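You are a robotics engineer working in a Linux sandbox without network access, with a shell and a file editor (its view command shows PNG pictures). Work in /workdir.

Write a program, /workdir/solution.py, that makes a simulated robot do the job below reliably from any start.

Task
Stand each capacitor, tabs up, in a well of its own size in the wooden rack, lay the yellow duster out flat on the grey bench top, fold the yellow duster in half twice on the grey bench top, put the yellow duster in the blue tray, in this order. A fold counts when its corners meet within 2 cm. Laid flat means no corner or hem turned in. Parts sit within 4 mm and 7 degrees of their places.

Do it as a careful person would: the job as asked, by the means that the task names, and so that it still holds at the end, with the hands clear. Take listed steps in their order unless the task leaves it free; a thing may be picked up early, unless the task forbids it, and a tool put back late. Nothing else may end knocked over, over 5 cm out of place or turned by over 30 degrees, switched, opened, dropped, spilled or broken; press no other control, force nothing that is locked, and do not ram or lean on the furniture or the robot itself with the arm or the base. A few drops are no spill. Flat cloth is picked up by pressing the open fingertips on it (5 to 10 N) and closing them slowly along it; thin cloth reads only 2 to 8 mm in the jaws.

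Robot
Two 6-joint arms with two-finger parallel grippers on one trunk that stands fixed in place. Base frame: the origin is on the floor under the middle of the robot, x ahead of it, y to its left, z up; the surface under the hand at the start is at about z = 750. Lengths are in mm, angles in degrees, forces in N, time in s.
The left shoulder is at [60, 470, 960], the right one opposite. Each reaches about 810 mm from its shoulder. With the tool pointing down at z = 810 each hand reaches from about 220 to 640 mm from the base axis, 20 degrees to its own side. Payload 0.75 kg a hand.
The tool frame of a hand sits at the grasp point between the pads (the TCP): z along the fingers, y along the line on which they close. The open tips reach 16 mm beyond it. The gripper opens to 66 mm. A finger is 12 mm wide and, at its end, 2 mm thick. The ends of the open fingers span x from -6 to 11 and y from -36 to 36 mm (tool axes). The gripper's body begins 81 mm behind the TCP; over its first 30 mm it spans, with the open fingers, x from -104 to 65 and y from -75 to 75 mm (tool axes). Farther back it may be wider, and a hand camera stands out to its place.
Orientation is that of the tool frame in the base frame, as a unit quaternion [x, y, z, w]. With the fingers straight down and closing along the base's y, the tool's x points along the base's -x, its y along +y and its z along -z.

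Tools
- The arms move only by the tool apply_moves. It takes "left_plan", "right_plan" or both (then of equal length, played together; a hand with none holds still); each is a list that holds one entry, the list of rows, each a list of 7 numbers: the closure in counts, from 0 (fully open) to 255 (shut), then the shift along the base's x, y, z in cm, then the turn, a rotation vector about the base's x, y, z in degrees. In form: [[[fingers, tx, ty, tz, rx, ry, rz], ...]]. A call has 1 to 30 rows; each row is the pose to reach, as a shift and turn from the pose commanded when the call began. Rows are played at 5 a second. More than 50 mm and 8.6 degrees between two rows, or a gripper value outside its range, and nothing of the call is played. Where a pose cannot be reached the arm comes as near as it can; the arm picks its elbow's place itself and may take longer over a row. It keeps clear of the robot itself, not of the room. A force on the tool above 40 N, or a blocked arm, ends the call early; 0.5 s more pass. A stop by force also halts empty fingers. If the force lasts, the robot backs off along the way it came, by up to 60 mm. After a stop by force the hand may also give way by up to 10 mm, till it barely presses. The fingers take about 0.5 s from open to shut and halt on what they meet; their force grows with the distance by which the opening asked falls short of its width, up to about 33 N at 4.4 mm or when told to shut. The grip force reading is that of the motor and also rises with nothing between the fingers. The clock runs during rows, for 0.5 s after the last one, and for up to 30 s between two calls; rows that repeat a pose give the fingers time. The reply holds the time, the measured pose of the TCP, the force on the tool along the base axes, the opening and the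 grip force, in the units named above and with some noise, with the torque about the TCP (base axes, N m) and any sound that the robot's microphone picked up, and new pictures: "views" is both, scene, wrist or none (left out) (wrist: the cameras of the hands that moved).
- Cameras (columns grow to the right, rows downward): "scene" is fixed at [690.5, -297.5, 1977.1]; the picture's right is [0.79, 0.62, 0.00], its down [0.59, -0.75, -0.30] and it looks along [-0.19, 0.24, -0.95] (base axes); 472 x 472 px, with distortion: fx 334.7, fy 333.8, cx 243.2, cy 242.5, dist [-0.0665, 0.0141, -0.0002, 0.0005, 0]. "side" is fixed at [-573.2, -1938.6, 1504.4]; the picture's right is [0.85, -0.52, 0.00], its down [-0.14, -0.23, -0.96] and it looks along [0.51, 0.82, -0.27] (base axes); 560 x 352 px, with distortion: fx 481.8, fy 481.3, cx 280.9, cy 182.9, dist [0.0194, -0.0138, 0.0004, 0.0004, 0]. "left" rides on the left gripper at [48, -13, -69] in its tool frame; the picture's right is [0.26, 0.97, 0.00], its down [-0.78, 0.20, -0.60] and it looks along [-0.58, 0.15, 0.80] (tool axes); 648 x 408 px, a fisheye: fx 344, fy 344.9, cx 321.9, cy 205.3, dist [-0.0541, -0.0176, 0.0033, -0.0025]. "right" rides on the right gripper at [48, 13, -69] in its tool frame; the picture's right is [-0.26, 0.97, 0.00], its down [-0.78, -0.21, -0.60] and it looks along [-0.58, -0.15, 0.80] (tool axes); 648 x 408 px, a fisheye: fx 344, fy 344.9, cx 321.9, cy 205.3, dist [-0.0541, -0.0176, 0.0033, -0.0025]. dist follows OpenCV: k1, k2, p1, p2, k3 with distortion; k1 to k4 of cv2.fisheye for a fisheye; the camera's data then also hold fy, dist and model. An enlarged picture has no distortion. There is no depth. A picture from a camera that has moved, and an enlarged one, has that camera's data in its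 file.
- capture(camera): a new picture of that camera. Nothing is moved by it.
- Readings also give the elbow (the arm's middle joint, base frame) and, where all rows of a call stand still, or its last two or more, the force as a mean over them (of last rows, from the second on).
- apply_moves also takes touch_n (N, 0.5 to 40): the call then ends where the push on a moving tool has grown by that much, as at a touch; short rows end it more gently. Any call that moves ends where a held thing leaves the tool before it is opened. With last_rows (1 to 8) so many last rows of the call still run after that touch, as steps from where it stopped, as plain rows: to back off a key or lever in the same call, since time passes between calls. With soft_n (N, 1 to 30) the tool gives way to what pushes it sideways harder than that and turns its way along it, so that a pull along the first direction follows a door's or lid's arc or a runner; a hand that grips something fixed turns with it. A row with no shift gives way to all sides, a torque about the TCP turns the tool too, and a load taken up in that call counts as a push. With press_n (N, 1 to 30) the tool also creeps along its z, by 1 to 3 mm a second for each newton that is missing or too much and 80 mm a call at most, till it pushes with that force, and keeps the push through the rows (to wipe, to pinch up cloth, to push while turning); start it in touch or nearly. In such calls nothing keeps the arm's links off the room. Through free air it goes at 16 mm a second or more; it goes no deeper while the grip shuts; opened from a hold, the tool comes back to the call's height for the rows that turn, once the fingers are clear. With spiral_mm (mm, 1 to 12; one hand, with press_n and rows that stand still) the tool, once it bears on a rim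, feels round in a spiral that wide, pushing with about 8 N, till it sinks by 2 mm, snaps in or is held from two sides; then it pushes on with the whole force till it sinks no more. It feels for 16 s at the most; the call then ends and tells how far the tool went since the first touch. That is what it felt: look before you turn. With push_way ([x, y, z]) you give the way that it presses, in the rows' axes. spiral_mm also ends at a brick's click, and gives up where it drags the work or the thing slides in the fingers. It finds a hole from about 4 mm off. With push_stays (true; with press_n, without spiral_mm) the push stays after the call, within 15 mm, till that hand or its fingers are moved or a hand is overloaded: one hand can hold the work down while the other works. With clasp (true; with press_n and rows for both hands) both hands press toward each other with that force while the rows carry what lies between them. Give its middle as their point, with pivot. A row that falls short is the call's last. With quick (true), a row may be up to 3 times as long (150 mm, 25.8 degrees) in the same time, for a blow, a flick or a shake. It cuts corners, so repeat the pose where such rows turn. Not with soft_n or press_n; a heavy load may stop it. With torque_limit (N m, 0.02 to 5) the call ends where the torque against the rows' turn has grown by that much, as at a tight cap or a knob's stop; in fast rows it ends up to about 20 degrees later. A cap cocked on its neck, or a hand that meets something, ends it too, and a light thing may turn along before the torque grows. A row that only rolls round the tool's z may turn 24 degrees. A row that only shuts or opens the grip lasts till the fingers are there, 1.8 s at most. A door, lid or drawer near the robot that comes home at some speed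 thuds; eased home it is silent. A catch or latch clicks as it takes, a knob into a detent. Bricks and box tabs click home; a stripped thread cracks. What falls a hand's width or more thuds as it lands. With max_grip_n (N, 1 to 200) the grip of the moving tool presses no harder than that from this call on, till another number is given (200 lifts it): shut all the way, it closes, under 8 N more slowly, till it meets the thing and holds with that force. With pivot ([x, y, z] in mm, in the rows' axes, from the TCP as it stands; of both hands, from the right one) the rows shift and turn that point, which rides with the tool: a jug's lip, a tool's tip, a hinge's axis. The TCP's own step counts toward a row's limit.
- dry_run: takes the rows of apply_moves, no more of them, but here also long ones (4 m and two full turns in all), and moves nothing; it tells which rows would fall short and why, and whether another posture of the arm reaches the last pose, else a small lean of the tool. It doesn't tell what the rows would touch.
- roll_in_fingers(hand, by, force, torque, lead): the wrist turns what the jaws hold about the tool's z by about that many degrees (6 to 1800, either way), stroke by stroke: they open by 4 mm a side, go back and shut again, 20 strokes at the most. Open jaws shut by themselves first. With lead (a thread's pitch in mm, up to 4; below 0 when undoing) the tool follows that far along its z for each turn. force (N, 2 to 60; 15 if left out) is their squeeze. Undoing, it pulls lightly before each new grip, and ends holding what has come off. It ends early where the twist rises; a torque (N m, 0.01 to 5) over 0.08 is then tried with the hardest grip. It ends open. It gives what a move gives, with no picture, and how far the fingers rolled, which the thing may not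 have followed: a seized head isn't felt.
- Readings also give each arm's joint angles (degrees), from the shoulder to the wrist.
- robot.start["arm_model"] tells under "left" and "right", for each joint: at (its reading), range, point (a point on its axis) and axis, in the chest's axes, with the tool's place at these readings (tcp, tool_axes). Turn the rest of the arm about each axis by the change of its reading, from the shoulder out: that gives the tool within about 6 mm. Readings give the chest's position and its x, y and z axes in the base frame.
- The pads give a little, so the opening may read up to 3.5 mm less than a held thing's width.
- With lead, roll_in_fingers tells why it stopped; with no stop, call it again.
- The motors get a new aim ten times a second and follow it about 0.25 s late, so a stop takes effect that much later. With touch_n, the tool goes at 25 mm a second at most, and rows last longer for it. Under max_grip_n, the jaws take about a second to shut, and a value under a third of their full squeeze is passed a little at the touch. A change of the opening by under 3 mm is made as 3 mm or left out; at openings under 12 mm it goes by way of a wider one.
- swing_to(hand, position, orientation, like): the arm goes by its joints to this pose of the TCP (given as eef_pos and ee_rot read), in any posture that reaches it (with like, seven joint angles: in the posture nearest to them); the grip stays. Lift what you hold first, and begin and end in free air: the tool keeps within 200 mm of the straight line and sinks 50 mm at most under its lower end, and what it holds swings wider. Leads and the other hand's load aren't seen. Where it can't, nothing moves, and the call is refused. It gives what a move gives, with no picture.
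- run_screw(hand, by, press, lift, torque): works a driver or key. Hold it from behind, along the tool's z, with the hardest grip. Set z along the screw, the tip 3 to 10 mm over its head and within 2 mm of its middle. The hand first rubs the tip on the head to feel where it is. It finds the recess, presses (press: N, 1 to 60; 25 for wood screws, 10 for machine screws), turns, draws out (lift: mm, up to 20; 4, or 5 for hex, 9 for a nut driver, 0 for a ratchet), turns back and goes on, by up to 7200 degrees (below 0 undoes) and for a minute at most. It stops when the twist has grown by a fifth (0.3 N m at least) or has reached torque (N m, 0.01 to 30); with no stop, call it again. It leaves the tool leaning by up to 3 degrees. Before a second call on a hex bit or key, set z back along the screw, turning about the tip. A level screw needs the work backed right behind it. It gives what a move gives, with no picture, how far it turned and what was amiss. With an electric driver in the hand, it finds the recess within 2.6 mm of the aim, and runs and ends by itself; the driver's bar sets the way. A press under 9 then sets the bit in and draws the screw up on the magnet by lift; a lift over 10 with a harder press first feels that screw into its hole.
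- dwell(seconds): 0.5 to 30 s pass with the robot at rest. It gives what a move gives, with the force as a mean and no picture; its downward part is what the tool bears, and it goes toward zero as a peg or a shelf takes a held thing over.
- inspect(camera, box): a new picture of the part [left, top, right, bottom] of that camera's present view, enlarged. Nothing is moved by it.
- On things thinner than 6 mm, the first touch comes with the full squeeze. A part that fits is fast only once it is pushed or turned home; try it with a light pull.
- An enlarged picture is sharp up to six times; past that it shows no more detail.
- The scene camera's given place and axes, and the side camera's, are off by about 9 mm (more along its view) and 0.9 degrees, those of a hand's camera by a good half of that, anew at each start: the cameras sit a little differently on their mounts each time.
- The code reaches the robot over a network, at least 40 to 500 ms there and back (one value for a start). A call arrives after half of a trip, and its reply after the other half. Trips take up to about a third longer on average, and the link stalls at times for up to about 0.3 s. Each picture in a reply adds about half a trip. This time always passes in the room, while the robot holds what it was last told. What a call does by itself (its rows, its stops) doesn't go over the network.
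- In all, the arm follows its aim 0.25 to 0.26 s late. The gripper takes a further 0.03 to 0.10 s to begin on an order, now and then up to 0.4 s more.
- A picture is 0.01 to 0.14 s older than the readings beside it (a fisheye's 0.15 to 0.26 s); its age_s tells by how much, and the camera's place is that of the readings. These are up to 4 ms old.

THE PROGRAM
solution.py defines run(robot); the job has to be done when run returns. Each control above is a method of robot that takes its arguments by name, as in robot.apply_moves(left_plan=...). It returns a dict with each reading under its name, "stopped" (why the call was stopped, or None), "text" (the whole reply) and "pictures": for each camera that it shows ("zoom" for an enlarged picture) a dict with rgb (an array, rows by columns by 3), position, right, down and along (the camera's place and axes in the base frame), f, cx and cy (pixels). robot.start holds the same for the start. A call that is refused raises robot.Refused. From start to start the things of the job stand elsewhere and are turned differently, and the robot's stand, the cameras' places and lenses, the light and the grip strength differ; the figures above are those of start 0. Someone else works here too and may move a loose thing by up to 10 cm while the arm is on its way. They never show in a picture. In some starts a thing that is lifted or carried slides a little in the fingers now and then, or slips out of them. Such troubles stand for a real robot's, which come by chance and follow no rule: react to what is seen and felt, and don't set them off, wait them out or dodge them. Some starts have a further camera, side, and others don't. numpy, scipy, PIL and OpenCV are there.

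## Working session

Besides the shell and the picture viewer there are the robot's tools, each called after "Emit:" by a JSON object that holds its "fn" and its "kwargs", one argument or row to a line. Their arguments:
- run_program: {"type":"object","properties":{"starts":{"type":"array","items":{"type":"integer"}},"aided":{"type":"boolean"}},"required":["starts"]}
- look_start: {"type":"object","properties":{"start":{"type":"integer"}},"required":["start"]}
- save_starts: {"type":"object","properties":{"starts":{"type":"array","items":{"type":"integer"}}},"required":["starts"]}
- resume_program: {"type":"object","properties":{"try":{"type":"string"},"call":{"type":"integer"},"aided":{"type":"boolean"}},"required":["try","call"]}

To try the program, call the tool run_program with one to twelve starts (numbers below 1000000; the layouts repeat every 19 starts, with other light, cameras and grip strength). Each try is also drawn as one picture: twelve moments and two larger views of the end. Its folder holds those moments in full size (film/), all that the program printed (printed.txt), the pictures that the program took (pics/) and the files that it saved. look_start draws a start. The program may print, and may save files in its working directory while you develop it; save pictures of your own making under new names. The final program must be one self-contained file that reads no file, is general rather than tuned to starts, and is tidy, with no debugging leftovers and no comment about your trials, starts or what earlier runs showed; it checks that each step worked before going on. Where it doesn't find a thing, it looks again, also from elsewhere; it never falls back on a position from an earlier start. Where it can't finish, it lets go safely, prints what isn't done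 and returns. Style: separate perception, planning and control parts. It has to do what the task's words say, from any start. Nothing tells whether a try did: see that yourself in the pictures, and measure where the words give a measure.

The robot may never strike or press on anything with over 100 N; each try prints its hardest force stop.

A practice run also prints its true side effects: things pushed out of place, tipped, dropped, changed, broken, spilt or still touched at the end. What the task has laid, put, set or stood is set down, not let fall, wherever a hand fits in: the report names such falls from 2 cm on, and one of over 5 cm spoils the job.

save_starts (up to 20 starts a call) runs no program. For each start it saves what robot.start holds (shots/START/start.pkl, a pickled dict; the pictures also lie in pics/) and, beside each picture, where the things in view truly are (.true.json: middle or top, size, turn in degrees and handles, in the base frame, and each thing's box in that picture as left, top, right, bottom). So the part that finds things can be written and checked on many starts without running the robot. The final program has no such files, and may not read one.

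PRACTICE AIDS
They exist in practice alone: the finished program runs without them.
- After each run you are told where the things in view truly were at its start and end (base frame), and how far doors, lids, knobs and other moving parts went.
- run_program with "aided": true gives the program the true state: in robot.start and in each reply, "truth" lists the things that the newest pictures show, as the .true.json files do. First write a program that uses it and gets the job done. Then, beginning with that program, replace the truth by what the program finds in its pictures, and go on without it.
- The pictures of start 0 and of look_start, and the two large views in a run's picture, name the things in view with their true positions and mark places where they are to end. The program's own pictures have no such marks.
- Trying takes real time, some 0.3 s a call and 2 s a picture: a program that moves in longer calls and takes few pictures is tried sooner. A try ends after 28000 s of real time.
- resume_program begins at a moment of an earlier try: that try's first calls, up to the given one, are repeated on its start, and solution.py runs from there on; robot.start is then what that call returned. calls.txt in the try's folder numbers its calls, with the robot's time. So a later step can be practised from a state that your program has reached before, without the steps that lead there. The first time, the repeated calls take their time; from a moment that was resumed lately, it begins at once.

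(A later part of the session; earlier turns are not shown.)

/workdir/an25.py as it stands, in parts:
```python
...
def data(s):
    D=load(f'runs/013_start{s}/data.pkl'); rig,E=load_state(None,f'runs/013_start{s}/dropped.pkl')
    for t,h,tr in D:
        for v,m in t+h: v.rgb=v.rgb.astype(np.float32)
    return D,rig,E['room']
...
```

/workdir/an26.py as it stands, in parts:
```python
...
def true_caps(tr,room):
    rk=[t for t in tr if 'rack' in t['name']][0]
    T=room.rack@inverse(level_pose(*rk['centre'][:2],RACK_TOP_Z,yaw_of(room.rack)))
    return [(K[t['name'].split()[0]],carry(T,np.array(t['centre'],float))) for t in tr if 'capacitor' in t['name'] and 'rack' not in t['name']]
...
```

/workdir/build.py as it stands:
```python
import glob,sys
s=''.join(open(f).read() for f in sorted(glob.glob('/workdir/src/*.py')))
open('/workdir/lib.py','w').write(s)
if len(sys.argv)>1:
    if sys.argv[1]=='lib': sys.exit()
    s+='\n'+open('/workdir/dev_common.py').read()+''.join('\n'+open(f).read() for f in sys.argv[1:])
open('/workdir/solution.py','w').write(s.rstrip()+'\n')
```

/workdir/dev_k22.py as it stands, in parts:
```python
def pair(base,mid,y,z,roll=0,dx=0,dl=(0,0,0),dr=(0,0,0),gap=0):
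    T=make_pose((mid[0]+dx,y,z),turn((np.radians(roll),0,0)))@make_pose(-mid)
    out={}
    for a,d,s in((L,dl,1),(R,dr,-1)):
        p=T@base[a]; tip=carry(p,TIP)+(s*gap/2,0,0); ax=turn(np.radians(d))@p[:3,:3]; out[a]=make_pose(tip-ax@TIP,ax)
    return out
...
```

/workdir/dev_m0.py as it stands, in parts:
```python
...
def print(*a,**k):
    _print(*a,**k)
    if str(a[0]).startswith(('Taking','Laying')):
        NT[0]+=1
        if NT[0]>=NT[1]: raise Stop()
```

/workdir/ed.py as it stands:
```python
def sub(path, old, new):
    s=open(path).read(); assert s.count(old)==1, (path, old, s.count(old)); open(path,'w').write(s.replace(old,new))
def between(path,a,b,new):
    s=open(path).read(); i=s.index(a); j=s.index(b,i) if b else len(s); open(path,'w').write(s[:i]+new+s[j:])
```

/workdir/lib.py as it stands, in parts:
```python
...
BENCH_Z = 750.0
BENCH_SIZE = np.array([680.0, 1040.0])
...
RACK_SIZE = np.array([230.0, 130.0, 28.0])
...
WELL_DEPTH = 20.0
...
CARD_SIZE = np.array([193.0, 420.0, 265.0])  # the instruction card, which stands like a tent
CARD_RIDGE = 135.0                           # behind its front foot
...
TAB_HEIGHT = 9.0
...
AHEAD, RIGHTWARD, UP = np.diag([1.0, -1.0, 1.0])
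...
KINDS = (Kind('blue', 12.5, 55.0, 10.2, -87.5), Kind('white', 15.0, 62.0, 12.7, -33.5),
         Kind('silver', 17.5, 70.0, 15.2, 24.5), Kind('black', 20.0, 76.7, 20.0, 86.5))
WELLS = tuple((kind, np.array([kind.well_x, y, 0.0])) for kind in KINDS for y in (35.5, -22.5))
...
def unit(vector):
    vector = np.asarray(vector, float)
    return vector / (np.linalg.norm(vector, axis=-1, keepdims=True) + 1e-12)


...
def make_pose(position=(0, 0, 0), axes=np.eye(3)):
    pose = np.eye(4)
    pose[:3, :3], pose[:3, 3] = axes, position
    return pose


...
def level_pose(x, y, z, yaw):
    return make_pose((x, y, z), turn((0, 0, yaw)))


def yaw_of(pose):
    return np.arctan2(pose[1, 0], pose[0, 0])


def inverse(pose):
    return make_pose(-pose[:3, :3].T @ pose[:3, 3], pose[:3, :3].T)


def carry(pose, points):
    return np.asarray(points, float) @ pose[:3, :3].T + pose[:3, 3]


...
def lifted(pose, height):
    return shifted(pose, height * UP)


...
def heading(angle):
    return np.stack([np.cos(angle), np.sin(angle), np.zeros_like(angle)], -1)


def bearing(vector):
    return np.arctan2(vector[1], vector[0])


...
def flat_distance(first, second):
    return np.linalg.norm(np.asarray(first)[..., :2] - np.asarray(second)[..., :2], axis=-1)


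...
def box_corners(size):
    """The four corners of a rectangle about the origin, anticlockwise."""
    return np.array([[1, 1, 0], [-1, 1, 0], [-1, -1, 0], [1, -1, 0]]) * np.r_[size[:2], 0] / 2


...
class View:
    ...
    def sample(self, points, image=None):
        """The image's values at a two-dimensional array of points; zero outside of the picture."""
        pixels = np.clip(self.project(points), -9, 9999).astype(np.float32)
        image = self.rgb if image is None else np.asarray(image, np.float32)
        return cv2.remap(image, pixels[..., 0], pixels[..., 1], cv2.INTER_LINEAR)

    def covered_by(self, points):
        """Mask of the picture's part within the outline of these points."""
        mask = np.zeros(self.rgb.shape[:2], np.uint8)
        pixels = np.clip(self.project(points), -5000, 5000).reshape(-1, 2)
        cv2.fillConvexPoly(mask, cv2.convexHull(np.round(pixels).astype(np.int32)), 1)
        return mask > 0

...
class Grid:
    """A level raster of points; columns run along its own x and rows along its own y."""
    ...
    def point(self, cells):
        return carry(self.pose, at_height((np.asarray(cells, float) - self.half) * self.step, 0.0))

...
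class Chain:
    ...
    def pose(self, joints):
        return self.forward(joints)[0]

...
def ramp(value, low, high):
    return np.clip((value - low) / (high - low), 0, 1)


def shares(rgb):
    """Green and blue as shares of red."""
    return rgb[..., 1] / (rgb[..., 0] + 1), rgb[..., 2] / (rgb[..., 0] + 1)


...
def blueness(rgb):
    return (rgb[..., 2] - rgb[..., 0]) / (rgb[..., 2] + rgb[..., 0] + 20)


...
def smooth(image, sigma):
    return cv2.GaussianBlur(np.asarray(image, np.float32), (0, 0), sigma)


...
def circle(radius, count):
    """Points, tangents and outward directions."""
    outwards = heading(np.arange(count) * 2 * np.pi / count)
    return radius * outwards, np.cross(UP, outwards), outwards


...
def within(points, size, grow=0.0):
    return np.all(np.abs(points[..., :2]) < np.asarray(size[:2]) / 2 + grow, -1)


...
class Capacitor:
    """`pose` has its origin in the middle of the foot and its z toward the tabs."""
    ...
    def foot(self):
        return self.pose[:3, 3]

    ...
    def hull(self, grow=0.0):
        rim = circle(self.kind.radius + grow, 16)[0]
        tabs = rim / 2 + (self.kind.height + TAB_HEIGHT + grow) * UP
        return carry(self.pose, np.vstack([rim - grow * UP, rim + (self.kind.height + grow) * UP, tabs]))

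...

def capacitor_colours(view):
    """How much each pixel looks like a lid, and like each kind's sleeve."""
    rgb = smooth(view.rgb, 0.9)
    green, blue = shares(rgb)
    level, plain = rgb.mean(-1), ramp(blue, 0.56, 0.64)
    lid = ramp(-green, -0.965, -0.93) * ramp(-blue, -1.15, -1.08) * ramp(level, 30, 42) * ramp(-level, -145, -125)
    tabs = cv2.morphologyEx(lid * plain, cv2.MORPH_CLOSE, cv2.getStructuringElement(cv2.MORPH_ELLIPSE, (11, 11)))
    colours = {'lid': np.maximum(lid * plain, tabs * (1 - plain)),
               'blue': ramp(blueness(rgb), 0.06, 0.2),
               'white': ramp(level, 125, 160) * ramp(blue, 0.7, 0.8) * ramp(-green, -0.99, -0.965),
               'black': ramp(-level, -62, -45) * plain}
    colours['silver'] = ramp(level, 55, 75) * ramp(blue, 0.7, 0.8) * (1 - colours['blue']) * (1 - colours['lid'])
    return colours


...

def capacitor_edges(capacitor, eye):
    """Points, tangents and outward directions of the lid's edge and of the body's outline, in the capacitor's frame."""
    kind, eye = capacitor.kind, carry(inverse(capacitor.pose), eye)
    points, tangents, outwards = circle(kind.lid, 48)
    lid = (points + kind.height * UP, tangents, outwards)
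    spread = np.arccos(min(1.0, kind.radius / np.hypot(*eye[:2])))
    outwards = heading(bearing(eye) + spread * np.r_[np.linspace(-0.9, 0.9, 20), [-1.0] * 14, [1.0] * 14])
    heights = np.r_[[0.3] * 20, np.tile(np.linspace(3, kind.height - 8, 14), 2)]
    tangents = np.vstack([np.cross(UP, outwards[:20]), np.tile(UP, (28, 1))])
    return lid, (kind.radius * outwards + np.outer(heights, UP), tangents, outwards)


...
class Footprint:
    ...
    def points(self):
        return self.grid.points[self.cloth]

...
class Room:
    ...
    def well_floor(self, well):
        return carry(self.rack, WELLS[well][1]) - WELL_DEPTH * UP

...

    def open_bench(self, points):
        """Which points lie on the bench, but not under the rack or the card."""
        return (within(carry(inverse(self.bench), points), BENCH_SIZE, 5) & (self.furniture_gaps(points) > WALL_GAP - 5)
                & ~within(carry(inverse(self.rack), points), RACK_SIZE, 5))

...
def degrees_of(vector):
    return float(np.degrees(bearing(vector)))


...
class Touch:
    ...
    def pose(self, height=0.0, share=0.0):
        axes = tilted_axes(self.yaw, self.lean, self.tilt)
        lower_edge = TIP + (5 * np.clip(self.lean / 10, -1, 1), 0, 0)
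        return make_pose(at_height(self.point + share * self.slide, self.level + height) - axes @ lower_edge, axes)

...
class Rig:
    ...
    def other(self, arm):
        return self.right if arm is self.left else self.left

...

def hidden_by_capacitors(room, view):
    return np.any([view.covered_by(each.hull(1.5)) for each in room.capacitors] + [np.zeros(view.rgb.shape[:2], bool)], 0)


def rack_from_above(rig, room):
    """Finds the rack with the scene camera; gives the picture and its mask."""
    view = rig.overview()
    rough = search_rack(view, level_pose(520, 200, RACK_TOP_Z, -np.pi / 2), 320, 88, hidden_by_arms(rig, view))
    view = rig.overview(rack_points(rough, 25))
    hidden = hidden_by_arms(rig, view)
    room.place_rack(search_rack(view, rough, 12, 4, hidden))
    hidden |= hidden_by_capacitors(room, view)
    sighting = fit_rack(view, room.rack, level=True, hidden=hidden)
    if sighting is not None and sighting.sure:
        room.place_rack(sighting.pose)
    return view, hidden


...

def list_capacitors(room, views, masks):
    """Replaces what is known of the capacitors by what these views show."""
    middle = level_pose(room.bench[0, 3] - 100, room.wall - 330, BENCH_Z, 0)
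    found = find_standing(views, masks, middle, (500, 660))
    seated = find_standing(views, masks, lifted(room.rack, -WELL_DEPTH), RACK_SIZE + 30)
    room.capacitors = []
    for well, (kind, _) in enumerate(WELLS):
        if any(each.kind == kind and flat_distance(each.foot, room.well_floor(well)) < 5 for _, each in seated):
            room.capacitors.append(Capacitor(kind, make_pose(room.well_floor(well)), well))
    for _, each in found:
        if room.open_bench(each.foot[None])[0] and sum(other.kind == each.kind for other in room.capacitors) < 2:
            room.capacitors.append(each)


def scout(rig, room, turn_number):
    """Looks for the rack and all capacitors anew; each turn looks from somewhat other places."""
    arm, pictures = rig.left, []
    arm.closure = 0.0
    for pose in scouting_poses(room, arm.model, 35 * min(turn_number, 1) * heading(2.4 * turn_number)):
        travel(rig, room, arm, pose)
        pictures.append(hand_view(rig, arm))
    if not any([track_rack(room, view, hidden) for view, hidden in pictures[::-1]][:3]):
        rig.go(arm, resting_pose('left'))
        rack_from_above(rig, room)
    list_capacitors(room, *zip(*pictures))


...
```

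View /workdir/v/a.png

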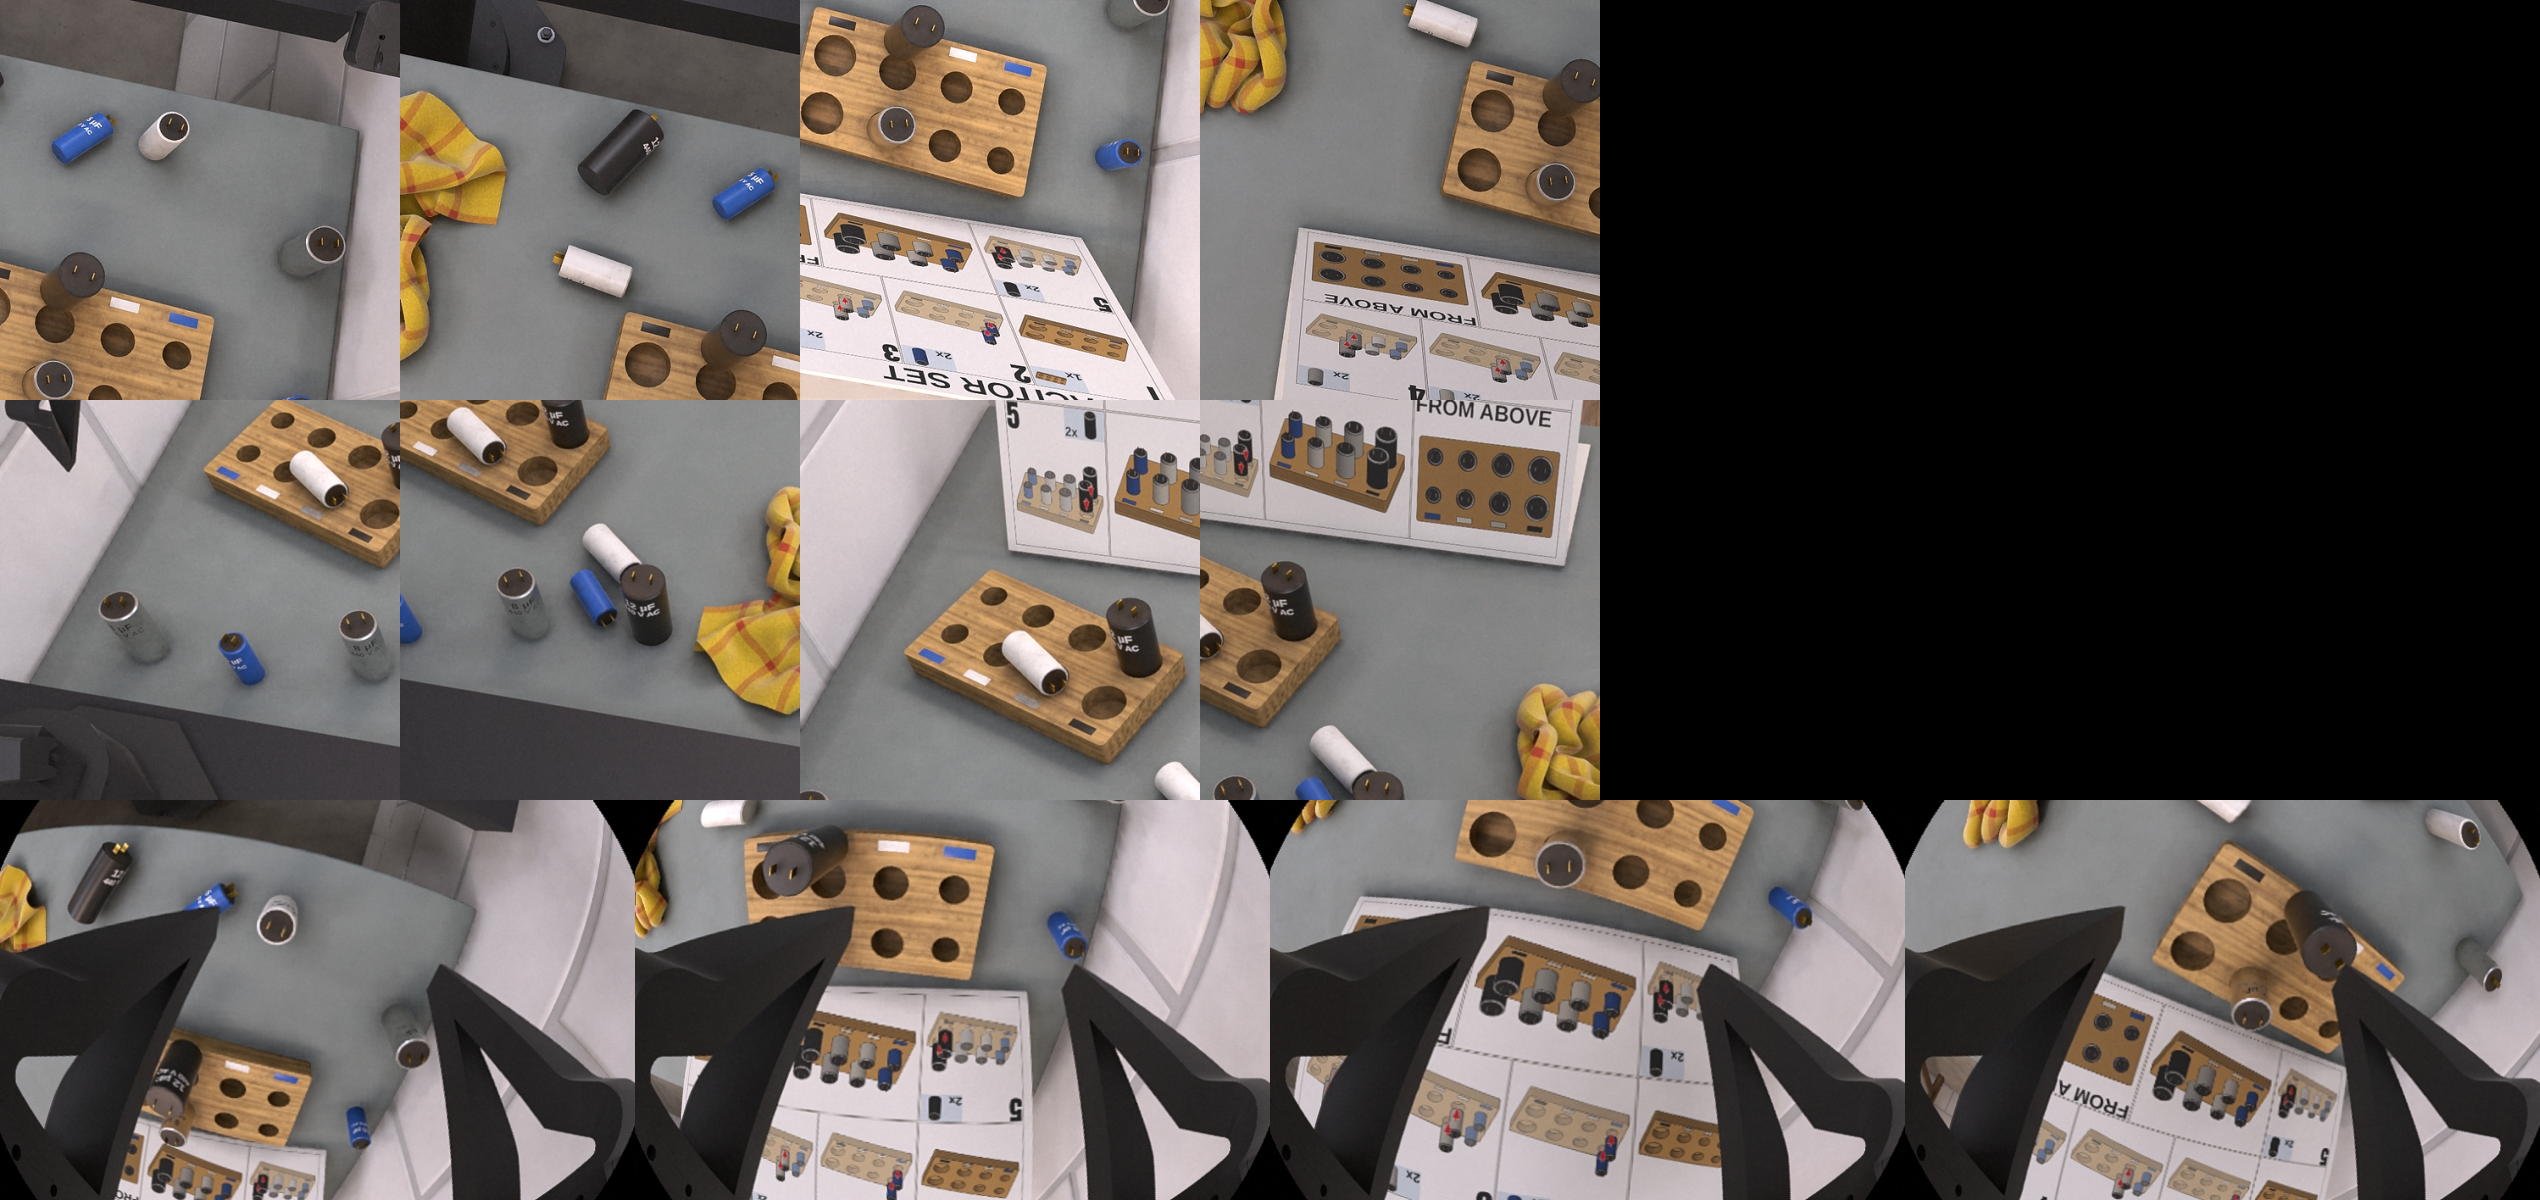

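```bash
cd /workdir && cat ed.py && cat src/f_calibration.py | head -60 && cat > e1.py <<'E'
from ed import *
p='src/d_capacitors.py'
between(p,'def capacitor_colours(view):','def capacitor_edges(', '''def lying_pose(middle, tabs_bearing, kind):
    """The pose of a capacitor on its side; its x points down."""
    tabs = heading(np.float64(tabs_bearing))
    return make_pose(middle - kind.height / 2 * tabs, np.array([-UP, np.cross(UP, tabs), tabs]).T)


def capacitor_colours(view):
    """How much each pixel looks like a lid, like each kind's sleeve, like a tab, and like any part but a tab."""
    rgb = smooth(view.rgb, 0.9)
    green, blue = shares(rgb)
    level, plain = rgb.mean(-1), ramp(blue, 0.56, 0.64)
    lid = ramp(-green, -0.965, -0.93) * ramp(-blue, -1.15, -1.08) * ramp(level, 30, 42) * ramp(-level, -145, -125)
    tabs = cv2.morphologyEx(lid * plain, cv2.MORPH_CLOSE, cv2.getStructuringElement(cv2.MORPH_ELLIPSE, (11, 11)))
    colours = {'lid': np.maximum(lid * plain, tabs * (1 - plain)),
               'blue': ramp(blueness(rgb), 0.06, 0.2),
               'white': ramp(level, 125, 160) * ramp(blue, 0.7, 0.8) * ramp(-green, -0.99, -0.965),
               'black': ramp(-level, -62, -45) * plain,
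               'tab': ramp(-blue, -0.72, -0.55)}
    colours['silver'] = ramp(level, 55, 75) * ramp(blue, 0.7, 0.8) * (1 - colours['blue']) * (1 - colours['lid'])
    colours['body'] = np.maximum(colours['blue'], ramp(blue, 0.64, 0.72) * np.maximum(ramp(-green, -0.99, -0.965), ramp(level, 150, 170)))
    return colours


def standing_scores(view, colours, kind, grid, hidden):
    """How well a capacitor with its foot at each point of the grid fits the picture, and where that can be told."""
    def mean_over(image, height, inner, outer):
        offsets = np.linalg.norm(Grid(np.eye(4), (2 * outer, 2 * outer), grid.step).local, axis=-1)
        weights = (ramp(offsets - inner, -grid.step / 2, grid.step / 2) if inner else 1.0) * ramp(outer - offsets, -grid.step / 2, grid.step / 2)
        return cv2.filter2D(view.sample(grid.points + height * UP, image), -1, weights / weights.sum())

    lid, sleeve, radius = colours['lid'], colours[kind.name], kind.radius
    score = mean_over(lid, kind.height, 0, kind.lid - 0.5) - mean_over(lid, kind.height, kind.lid + 1, radius + 3)
    body = np.maximum(lid, sleeve) - (colours['white'] if kind.name == 'silver' else 0)
    fits = np.mean([mean_over(body, share * kind.height, 0, radius - 2) for share in (0.15, 0.6)], 0)
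    if kind.name != 'black':
        fits = (fits + mean_over(sleeve, kind.height, kind.lid + 0.5, radius - 0.3)) / 2
    return score * (0.3 + 0.7 * np.clip(fits, 0, 1)), mean_over(~hidden, kind.height, 0, radius) > 0.85


class CapacitorSearch:
    """Finds capacitors in several pictures, each with a mask of what is to be left out of it."""

    def __init__(self, pictures):
        self.views, self.masks = zip(*pictures)
        self.colours = [capacitor_colours(view) for view in self.views]

    def _fused(self, values, seen, points):
        """The mean of the pictures' values; a picture counts less the more aslant it shows a point."""
        weights = np.array([ramp(unit(view.position - points)[..., 2], 0.56, 0.77) + 0.02 for view in self.views]) * seen
        return (np.sum(values * weights, 0) / np.maximum(weights.sum(0), 1.3 if len(self.views) > 1 else 0.01)).astype(np.float32)

    def standing(self, area, size, kinds=KINDS, step=1.5):
        """Upright capacitors that may have their feet on the level of `area`, best first, each with its score."""
        grid, found = Grid(area, size, step), []
        for kind in kinds:
            scores, seen = zip(*(standing_scores(view, colours, kind, grid, mask)
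                                 for view, colours, mask in zip(self.views, self.colours, self.masks)))
            score = self._fused(np.array(scores), np.array(seen), grid.points + kind.height * UP)
            peaks = np.argwhere((score == cv2.dilate(score, np.ones((9, 9)))) & (score > 0.05))
            found += [(score[row, column], Capacitor(kind, make_pose(grid.points[row, column]))) for row, column in peaks]
        return sorted(found, key=lambda pair: -pair[0])

    def lying(self, area, size, kind, others, bears):
        """The score of the capacitor that best lies on the level of `area`, and that capacitor.

        `bears` tells at which points there is something to lie on.
        """
        grid = Grid(lifted(area, kind.radius), size, 1.5)
        seen = [view.sample(grid.points, ~mask & ~hidden_by_capacitors(others, view)) for view, mask in zip(self.views, self.masks)]
        bodies = [colours['body'] * (colours['blue'] if kind.name == 'blue' else 1 - colours['blue']) for colours in self.colours]
        bodies = [body * (1 - colours['white']) if kind.name == 'black' else body for body, colours in zip(bodies, self.colours)]
        plan = self._fused(np.array([view.sample(grid.points, 2 * body - 1) for view, body in zip(self.views, bodies)]),
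                           np.array(seen), grid.points)
        borne = bears(grid.points.reshape(-1, 3)).reshape(plan.shape)
        patch, shape, best = Grid(np.eye(4), (2 * kind.height,) * 2, grid.step), (kind.height, 2 * kind.radius), (-1.0, 0, 0.0)
        for yaw in np.radians(np.arange(0, 180, 4)):
            local = carry(level_pose(0, 0, 0, -yaw), patch.local)
            inner, ring = within(local, shape), within(local, shape, 7) & ~within(local, shape, 1)
            scores = cv2.filter2D(plan, -1, (0.65 * inner / inner.sum() - 0.35 * ring / ring.sum()).astype(np.float32)) * borne
            best = max(best, (scores.max(), scores.argmax(), yaw))
        score, middle, yaw = best[0], grid.points.reshape(-1, 3)[best[1]], best[2] + yaw_of(area)
        return score, max((Capacitor(kind, lying_pose(middle, yaw + way, kind)) for way in (0, np.pi)), key=self._tabs_shown)

    def _tabs_shown(self, capacitor):
        """How much of the tabs' colour the pictures show where the tabs would be, before a background of another colour."""
        kind, shown = capacitor.kind, []
        tabs = carry(capacitor.pose, np.vstack([circle(kind.radius / 2, 8)[0] + (kind.height + out) * UP for out in (1, TAB_HEIGHT)]))
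        for view, colours, mask in zip(self.views, self.colours, self.masks):
            zone = view.covered_by(tabs) & ~mask
            around = view.covered_by(capacitor.hull(12)) & ~view.covered_by(capacitor.hull(2))
            if zone.any() and around.any():
                if colours['tab'][around].mean() > 0.2:
                    zone &= view.covered_by(carry(capacitor.pose, circle(kind.radius - 2, 16)[0] + kind.height * UP))
                    zone &= (view.position - capacitor.lid) @ capacitor.pose[:3, 2] > 0
                shown.append(colours['tab'][zone])
        shown = np.concatenate(shown + [np.zeros(30)])
        return shown.mean()


def hidden_by_capacitors(capacitors, view):
    return np.any([view.covered_by(each.hull(1.5)) for each in capacitors] + [np.zeros(view.rgb.shape[:2], bool)], 0)


def hidden_by_card(card, view):
    half = CARD_SIZE[1] / 2 + 6
    tent = [(x, y, z) for y in (-half, half) for x, z in ((-6, 0), (CARD_SIZE[0], 0), (CARD_RIDGE, CARD_SIZE[2]))]
    return np.zeros(view.rgb.shape[:2], bool) if card is None else view.covered_by(carry(card, tent))


def list_capacitors(room, pictures):
    """The capacitors that these pictures show, two of each kind at most; those known to be in their wells need less proof."""
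    top = carry(room.bench, box_corners(BENCH_SIZE))
    search = CapacitorSearch([(view, hidden | hidden_by_card(room.card, view)) for view, hidden in pictures])
    bench = (level_pose(room.bench[0, 3] - 100, room.wall - 330, BENCH_Z, 0), (500, 660))
    found = [(score, each) for score, each in search.standing(*bench) if room.open_bench(each.foot[None])[0]]
    found += [(score - 0.05, each) for score, each in search.standing(room.rack, RACK_SIZE)]
    for score, each in search.standing(lifted(room.rack, -WELL_DEPTH), RACK_SIZE + 30):
        well = min(range(len(WELLS)), key=lambda well: flat_distance(each.foot, room.well_floor(well)))
        play = WELLS[well][0].radius - each.kind.radius
        if play == 0 and flat_distance(each.foot, room.well_floor(well)) < 5:
            known = any(other.well == well for other in room.capacitors)
            found.append((score + (0.28 if known else 0.12), Capacitor(each.kind, make_pose(room.well_floor(well)), well)))
        elif play > 0 and flat_distance(each.foot, room.well_floor(well)) < play + 3:
            found.append((score, each))
    capacitors = []

    def lacking(kind):
        return sum(each.kind == kind for each in capacitors) < 2

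    for score, each in sorted(found, key=lambda pair: (pair[1].well is None or pair[0] < 0.55, -pair[0])):
        if score > 0.35 and lacking(each.kind) and all(
                flat_distance(each.foot, other.foot) > each.kind.radius + other.kind.radius - 2 for other in capacitors):
            capacitors.append(each)
    while any(map(lacking, KINDS)):
        score, each = max((search.lying(*area, kind, capacitors, bears) for kind in filter(lacking, KINDS) for area, bears in (
            (bench, room.open_bench), ((room.rack, RACK_SIZE + 80), room.over_rack))), key=lambda pair: pair[0])
        if score < 0.4:
            break
        capacitors.append(each)
    return capacitors


''')
sub(p,"    top = carry(room.bench, box_corners(BENCH_SIZE))\n","")
p='src/j_survey.py'
between(p,'def hidden_by_capacitors(room, view):','def rack_from_above','')
sub(p,'hidden_by_capacitors(room, view)','hidden_by_capacitors(room.capacitors, view)')
p='src/k_racking.py'
sub(p,'hidden_by_capacitors(room, view)','hidden_by_capacitors(room.capacitors, view)')
between(p,'def list_capacitors(room, views, masks):','def scout(','')
p='src/g_planning.py'
sub(p,'''    def open_bench(self''','''    def over_rack(self, points):
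        return within(carry(inverse(self.rack), points), RACK_SIZE)

    def open_bench(self''')
E
python3 e1.py; python3 build.py lib
cat > an72.py <<'E'
from an26 import *
import lib,time
_l=CapacitorSearch.lying; LOG=[]
def ly(s,*a):
    r=_l(s,*a); LOG.append(f"{r[1].kind.name[:3]}{int(r[1].foot[2]-r[1].kind.radius-750)}:{r[0]:.2f}"); r[1].score=r[0]; r[1].s=s; return r
CapacitorSearch.lying=ly
ims=[]
for s in (2,6,11,15):
    D,rig,room=data(s)
    for i in (0,1):
      t,h,tr=D[i]; T=true_caps(tr,room); info=[x for x in tr if 'capacitor' in x['name'] and 'rack' not in x['name']]
      room.capacitors=[]; t0=time.time(); LOG.clear(); cs=list_capacitors(room,t+h); out=[]
      for c in cs:
        mid=carry(c.pose,(c.kind.height+9)/2*UP); j=min((j for j in range(8) if T[j][0]==c.kind),key=lambda j:np.linalg.norm(T[j][1]-mid)); e=(mid-T[j][1])@c.pose[:3,:3]
        if c.upright: out.append(f"{c.kind.name[:3]}{'' if c.well is None else '@'} {np.linalg.norm(e):.0f}")
        else:
            o=Capacitor(c.kind,lying_pose(carry(c.pose,c.kind.height/2*UP),bearing(-c.pose[:3,2]),c.kind))
            out.append(f"\n     LY {c.kind.name} {c.score:.2f} err {e.round(1)} yaw {degrees_of(c.pose[:3,2]):.0f} true {info[j]['yaw']} tabs {c.s._tabs_shown(c):.3f}/{c.s._tabs_shown(o):.3f}")
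      print(s,i,len(cs),*out,round(time.time()-t0,1),'\n  ',*LOG)
E
python3 an72.py 2>&1 | tail -42 | cut -c1-260
```

```text
def sub(path, old, new):
    s=open(path).read(); assert s.count(old)==1, (path, old, s.count(old)); open(path,'w').write(s.replace(old,new))
def between(path,a,b,new):
    s=open(path).read(); i=s.index(a); j=s.index(b,i) if b else len(s); open(path,'w').write(s[:i]+new+s[j:])

# ======================================================================================================
# Calibration: where the hands and the cameras truly are
# ======================================================================================================

class ArmModel:
    """An arm's true geometry: its readings corrected for joint offsets, sag, base tilt and the camera's seat."""
    OFFSETS, SAG, BASE, SEAT, FLANGE = slice(0, 6), slice(6, 12), slice(12, 18), slice(18, 24), slice(24, 27)
    SPREADS = np.array([1.5, 1.5, 1.5, 3, 3, 3] + [1e-4, 0.03, 0.05, 0.1, 0.1, 1e-4]
                       + [1, 1, 1, 0.5, 0.5, 1e-4] + [5, 5, 6, 0.5, 0.5, 0.5] + [1, 1, 0.7])

    def __init__(self, side, start):
        self.chain = Chain(start['arm_model'][side], np.array(start['chest position']))
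        self.mount = inverse(self.chain.tool) @ View(start['pictures'][side]).pose
        self.errors = np.zeros(len(self.SPREADS))

    def _base(self):
        foot = make_pose(self.chain.points[0])
        return foot @ small_pose(self.errors[self.BASE]) @ inverse(foot)

    def _slack(self, torques):
        return np.radians(self.errors[self.OFFSETS] + self.errors[self.SAG] * torques)

    def tool(self, joints, torques=None):
        torques = self.chain.weight_torques(joints) if torques is None else torques
        return self._base() @ self.chain.pose(joints + self._slack(torques)) @ make_pose(self.errors[self.FLANGE])

    @property
    def seat(self):
        """The camera's pose in the tool frame."""
        return make_pose(self.errors[self.SEAT][:3]) @ self.mount @ small_pose(np.r_[0, 0, 0, self.errors[self.SEAT][3:]])

    def joints_for(self, pose, seed=None):
        """The joint readings at which the tool truly has this pose, or None."""
        pose = inverse(self._base()) @ pose @ make_pose(-self.errors[self.FLANGE])
        joints = self.chain.direct(pose) if seed is None else self.chain.backward(pose, seed + self._slack(0.0))
        return None if joints is None else joints - self._slack(self.chain.weight_torques(joints))

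    def joints_behind(self, view, seed):
        """The joint readings that go with a picture of this hand's camera."""
        joints = self.chain.backward(view.pose @ inverse(self.mount), seed)
        return seed if joints is None else joints


@dataclass
class RackShot:
    """The rack as seen from one camera; `model` and `joints` are None for the scene camera."""
    model: object
    joints: object
    in_camera: np.ndarray
    weight: np.ndarray

    @staticmethod
    def of(model, joints, in_camera, information):
        floor = np.diag(np.array([0.2, 0.2, 0.2, 0.05, 0.05, 0.05]) ** 2)
        spread = 0.3 * np.linalg.inv(information) + floor
        return RackShot(model, joints, in_camera, np.linalg.cholesky(np.linalg.inv(spread)).T)


def calibrate(shots, fingers, scene_pose, rack):
0 [ 690. -298. 1977.] 335 True | 1 [   55.   176.  1971.] 466 True | 2 [ 746.  -32. 2022.] 387 True
3 [  754.   232.  2037.] 377 True | 4 [  729.    66.  2053.] 423 True | 5 [  831.   214.  2002.] 375 True
6 [  733.   198.  2046.] 375 True | 7 [ 742. -248. 1956.] 376 True | 8 [ 623. -188. 1986.] 357 True
9 [ 575.  -60. 2062.] 428 True | 10 [ -32.  126. 2337.] 569 True | 11 [-137.   12. 1476.] 253 True
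12 [ 883.  -72. 1991.] 361 True | 13 [  704.   217.  2042.] 341 True | 14 [  682.    31.  2036.] 398 True
15 [  773.   136.  2040.] 394 True | 16 [  753.   203.  2025.] 374 True | 17 [ 890. -121. 1942.] 374 True
18 [ 820.  -28. 1990.] 374 True | 
2 0 8 whi 5 whi 3 sil 3 blu 3 bla 2 blu 3 bla 3 sil 4 6.1 
  
2 1 8 bla@ 1 whi 5 blu 3 sil 5 bla 2 
     LY blue 0.92 err [-0.5 -0.1  2.2] yaw -128 true -36.0 tabs 0.239/0.000 
     LY silver 0.71 err [  0.5  51.9 -40.6] yaw 168 true 150.0 tabs 0.149/0.000 
     LY white 0.61 err [-1.  53.8 29.3] yaw 60 true -103.0 tabs 0.056/0.000 11.1 
   blu0:0.92 blu28:0.17 whi0:0.63 whi28:0.19 sil0:0.71 sil28:0.18 whi0:0.63 whi28:0.19 sil0:0.71 sil28:0.18 whi0:0.61 whi28:0.19
6 0 8 whi 2 whi 3 blu 2 blu 2 sil 4 bla 4 sil 3 bla 2 5.8 
  
6 1 8 blu@ 1 whi 2 blu 2 bla 4 sil 3 
     LY silver 0.78 err [-0.5  1.8  6.9] yaw 22 true -65.0 tabs 0.441/0.224 
     LY white 0.68 err [-1.  -2.2  2. ] yaw 172 true -96.0 tabs 0.088/0.000 
     LY black 0.63 err [-1.  -1.7 -5.6] yaw 140 true -129.0 tabs 0.026/0.000 10.8 
   whi0:0.68 whi28:0.74 sil0:0.75 sil28:0.78 bla0:0.63 bla28:0.10 whi0:0.68 whi28:0.19 bla0:0.63 bla28:0.26 bla0:0.63 bla28:0.26
11 0 8 sil 2 whi 1 sil 1 blu 2 whi 2 blu 1 bla 2 bla 1 5.5 
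  
11 1 8 bla@ 1 sil 2 sil 2 blu 2 bla 1 
     LY blue 0.87 err [-0.5 -0.  -0.2] yaw -140 true -48.0 tabs 0.126/0.000 
     LY white 0.77 err [-1.  -1.  -1.2] yaw -125 true -37.0 tabs 0.939/0.000 
     LY white 0.71 err [-1.   0.9  3.1] yaw -128 true -39.0 tabs 0.122/0.000 8.7 
   blu0:0.87 blu28:0.16 whi0:0.71 whi28:0.77 whi0:0.71 whi28:0.77 whi0:0.71 whi28:0.25
15 0 8 blu 2 whi 2 bla 2 sil 2 bla 3 whi 2 sil 2 blu 3 5.3 
  
15 1 8 sil@ 2 whi 2 blu 3 sil 2 bla 3 
     LY blue 0.86 err [-0.5  1.4  1.3] yaw 136 true 46.0 tabs 0.235/0.000 
     LY black 0.67 err [ 0.   1.5  0.8] yaw 148 true -122.0 tabs 0.304/0.000 
     LY white 0.66 err [-1.  -2.7 -0. ] yaw -96 true -9.0 tabs 0.325/0.000 10.7 
   blu0:0.86 blu28:0.12 whi0:0.66 whi28:0.09 bla0:0.67 bla28:0.15 whi0:0.66 whi28:0.09 bla0:0.67 bla28:0.15 whi0:0.66 whi28:0.09
```

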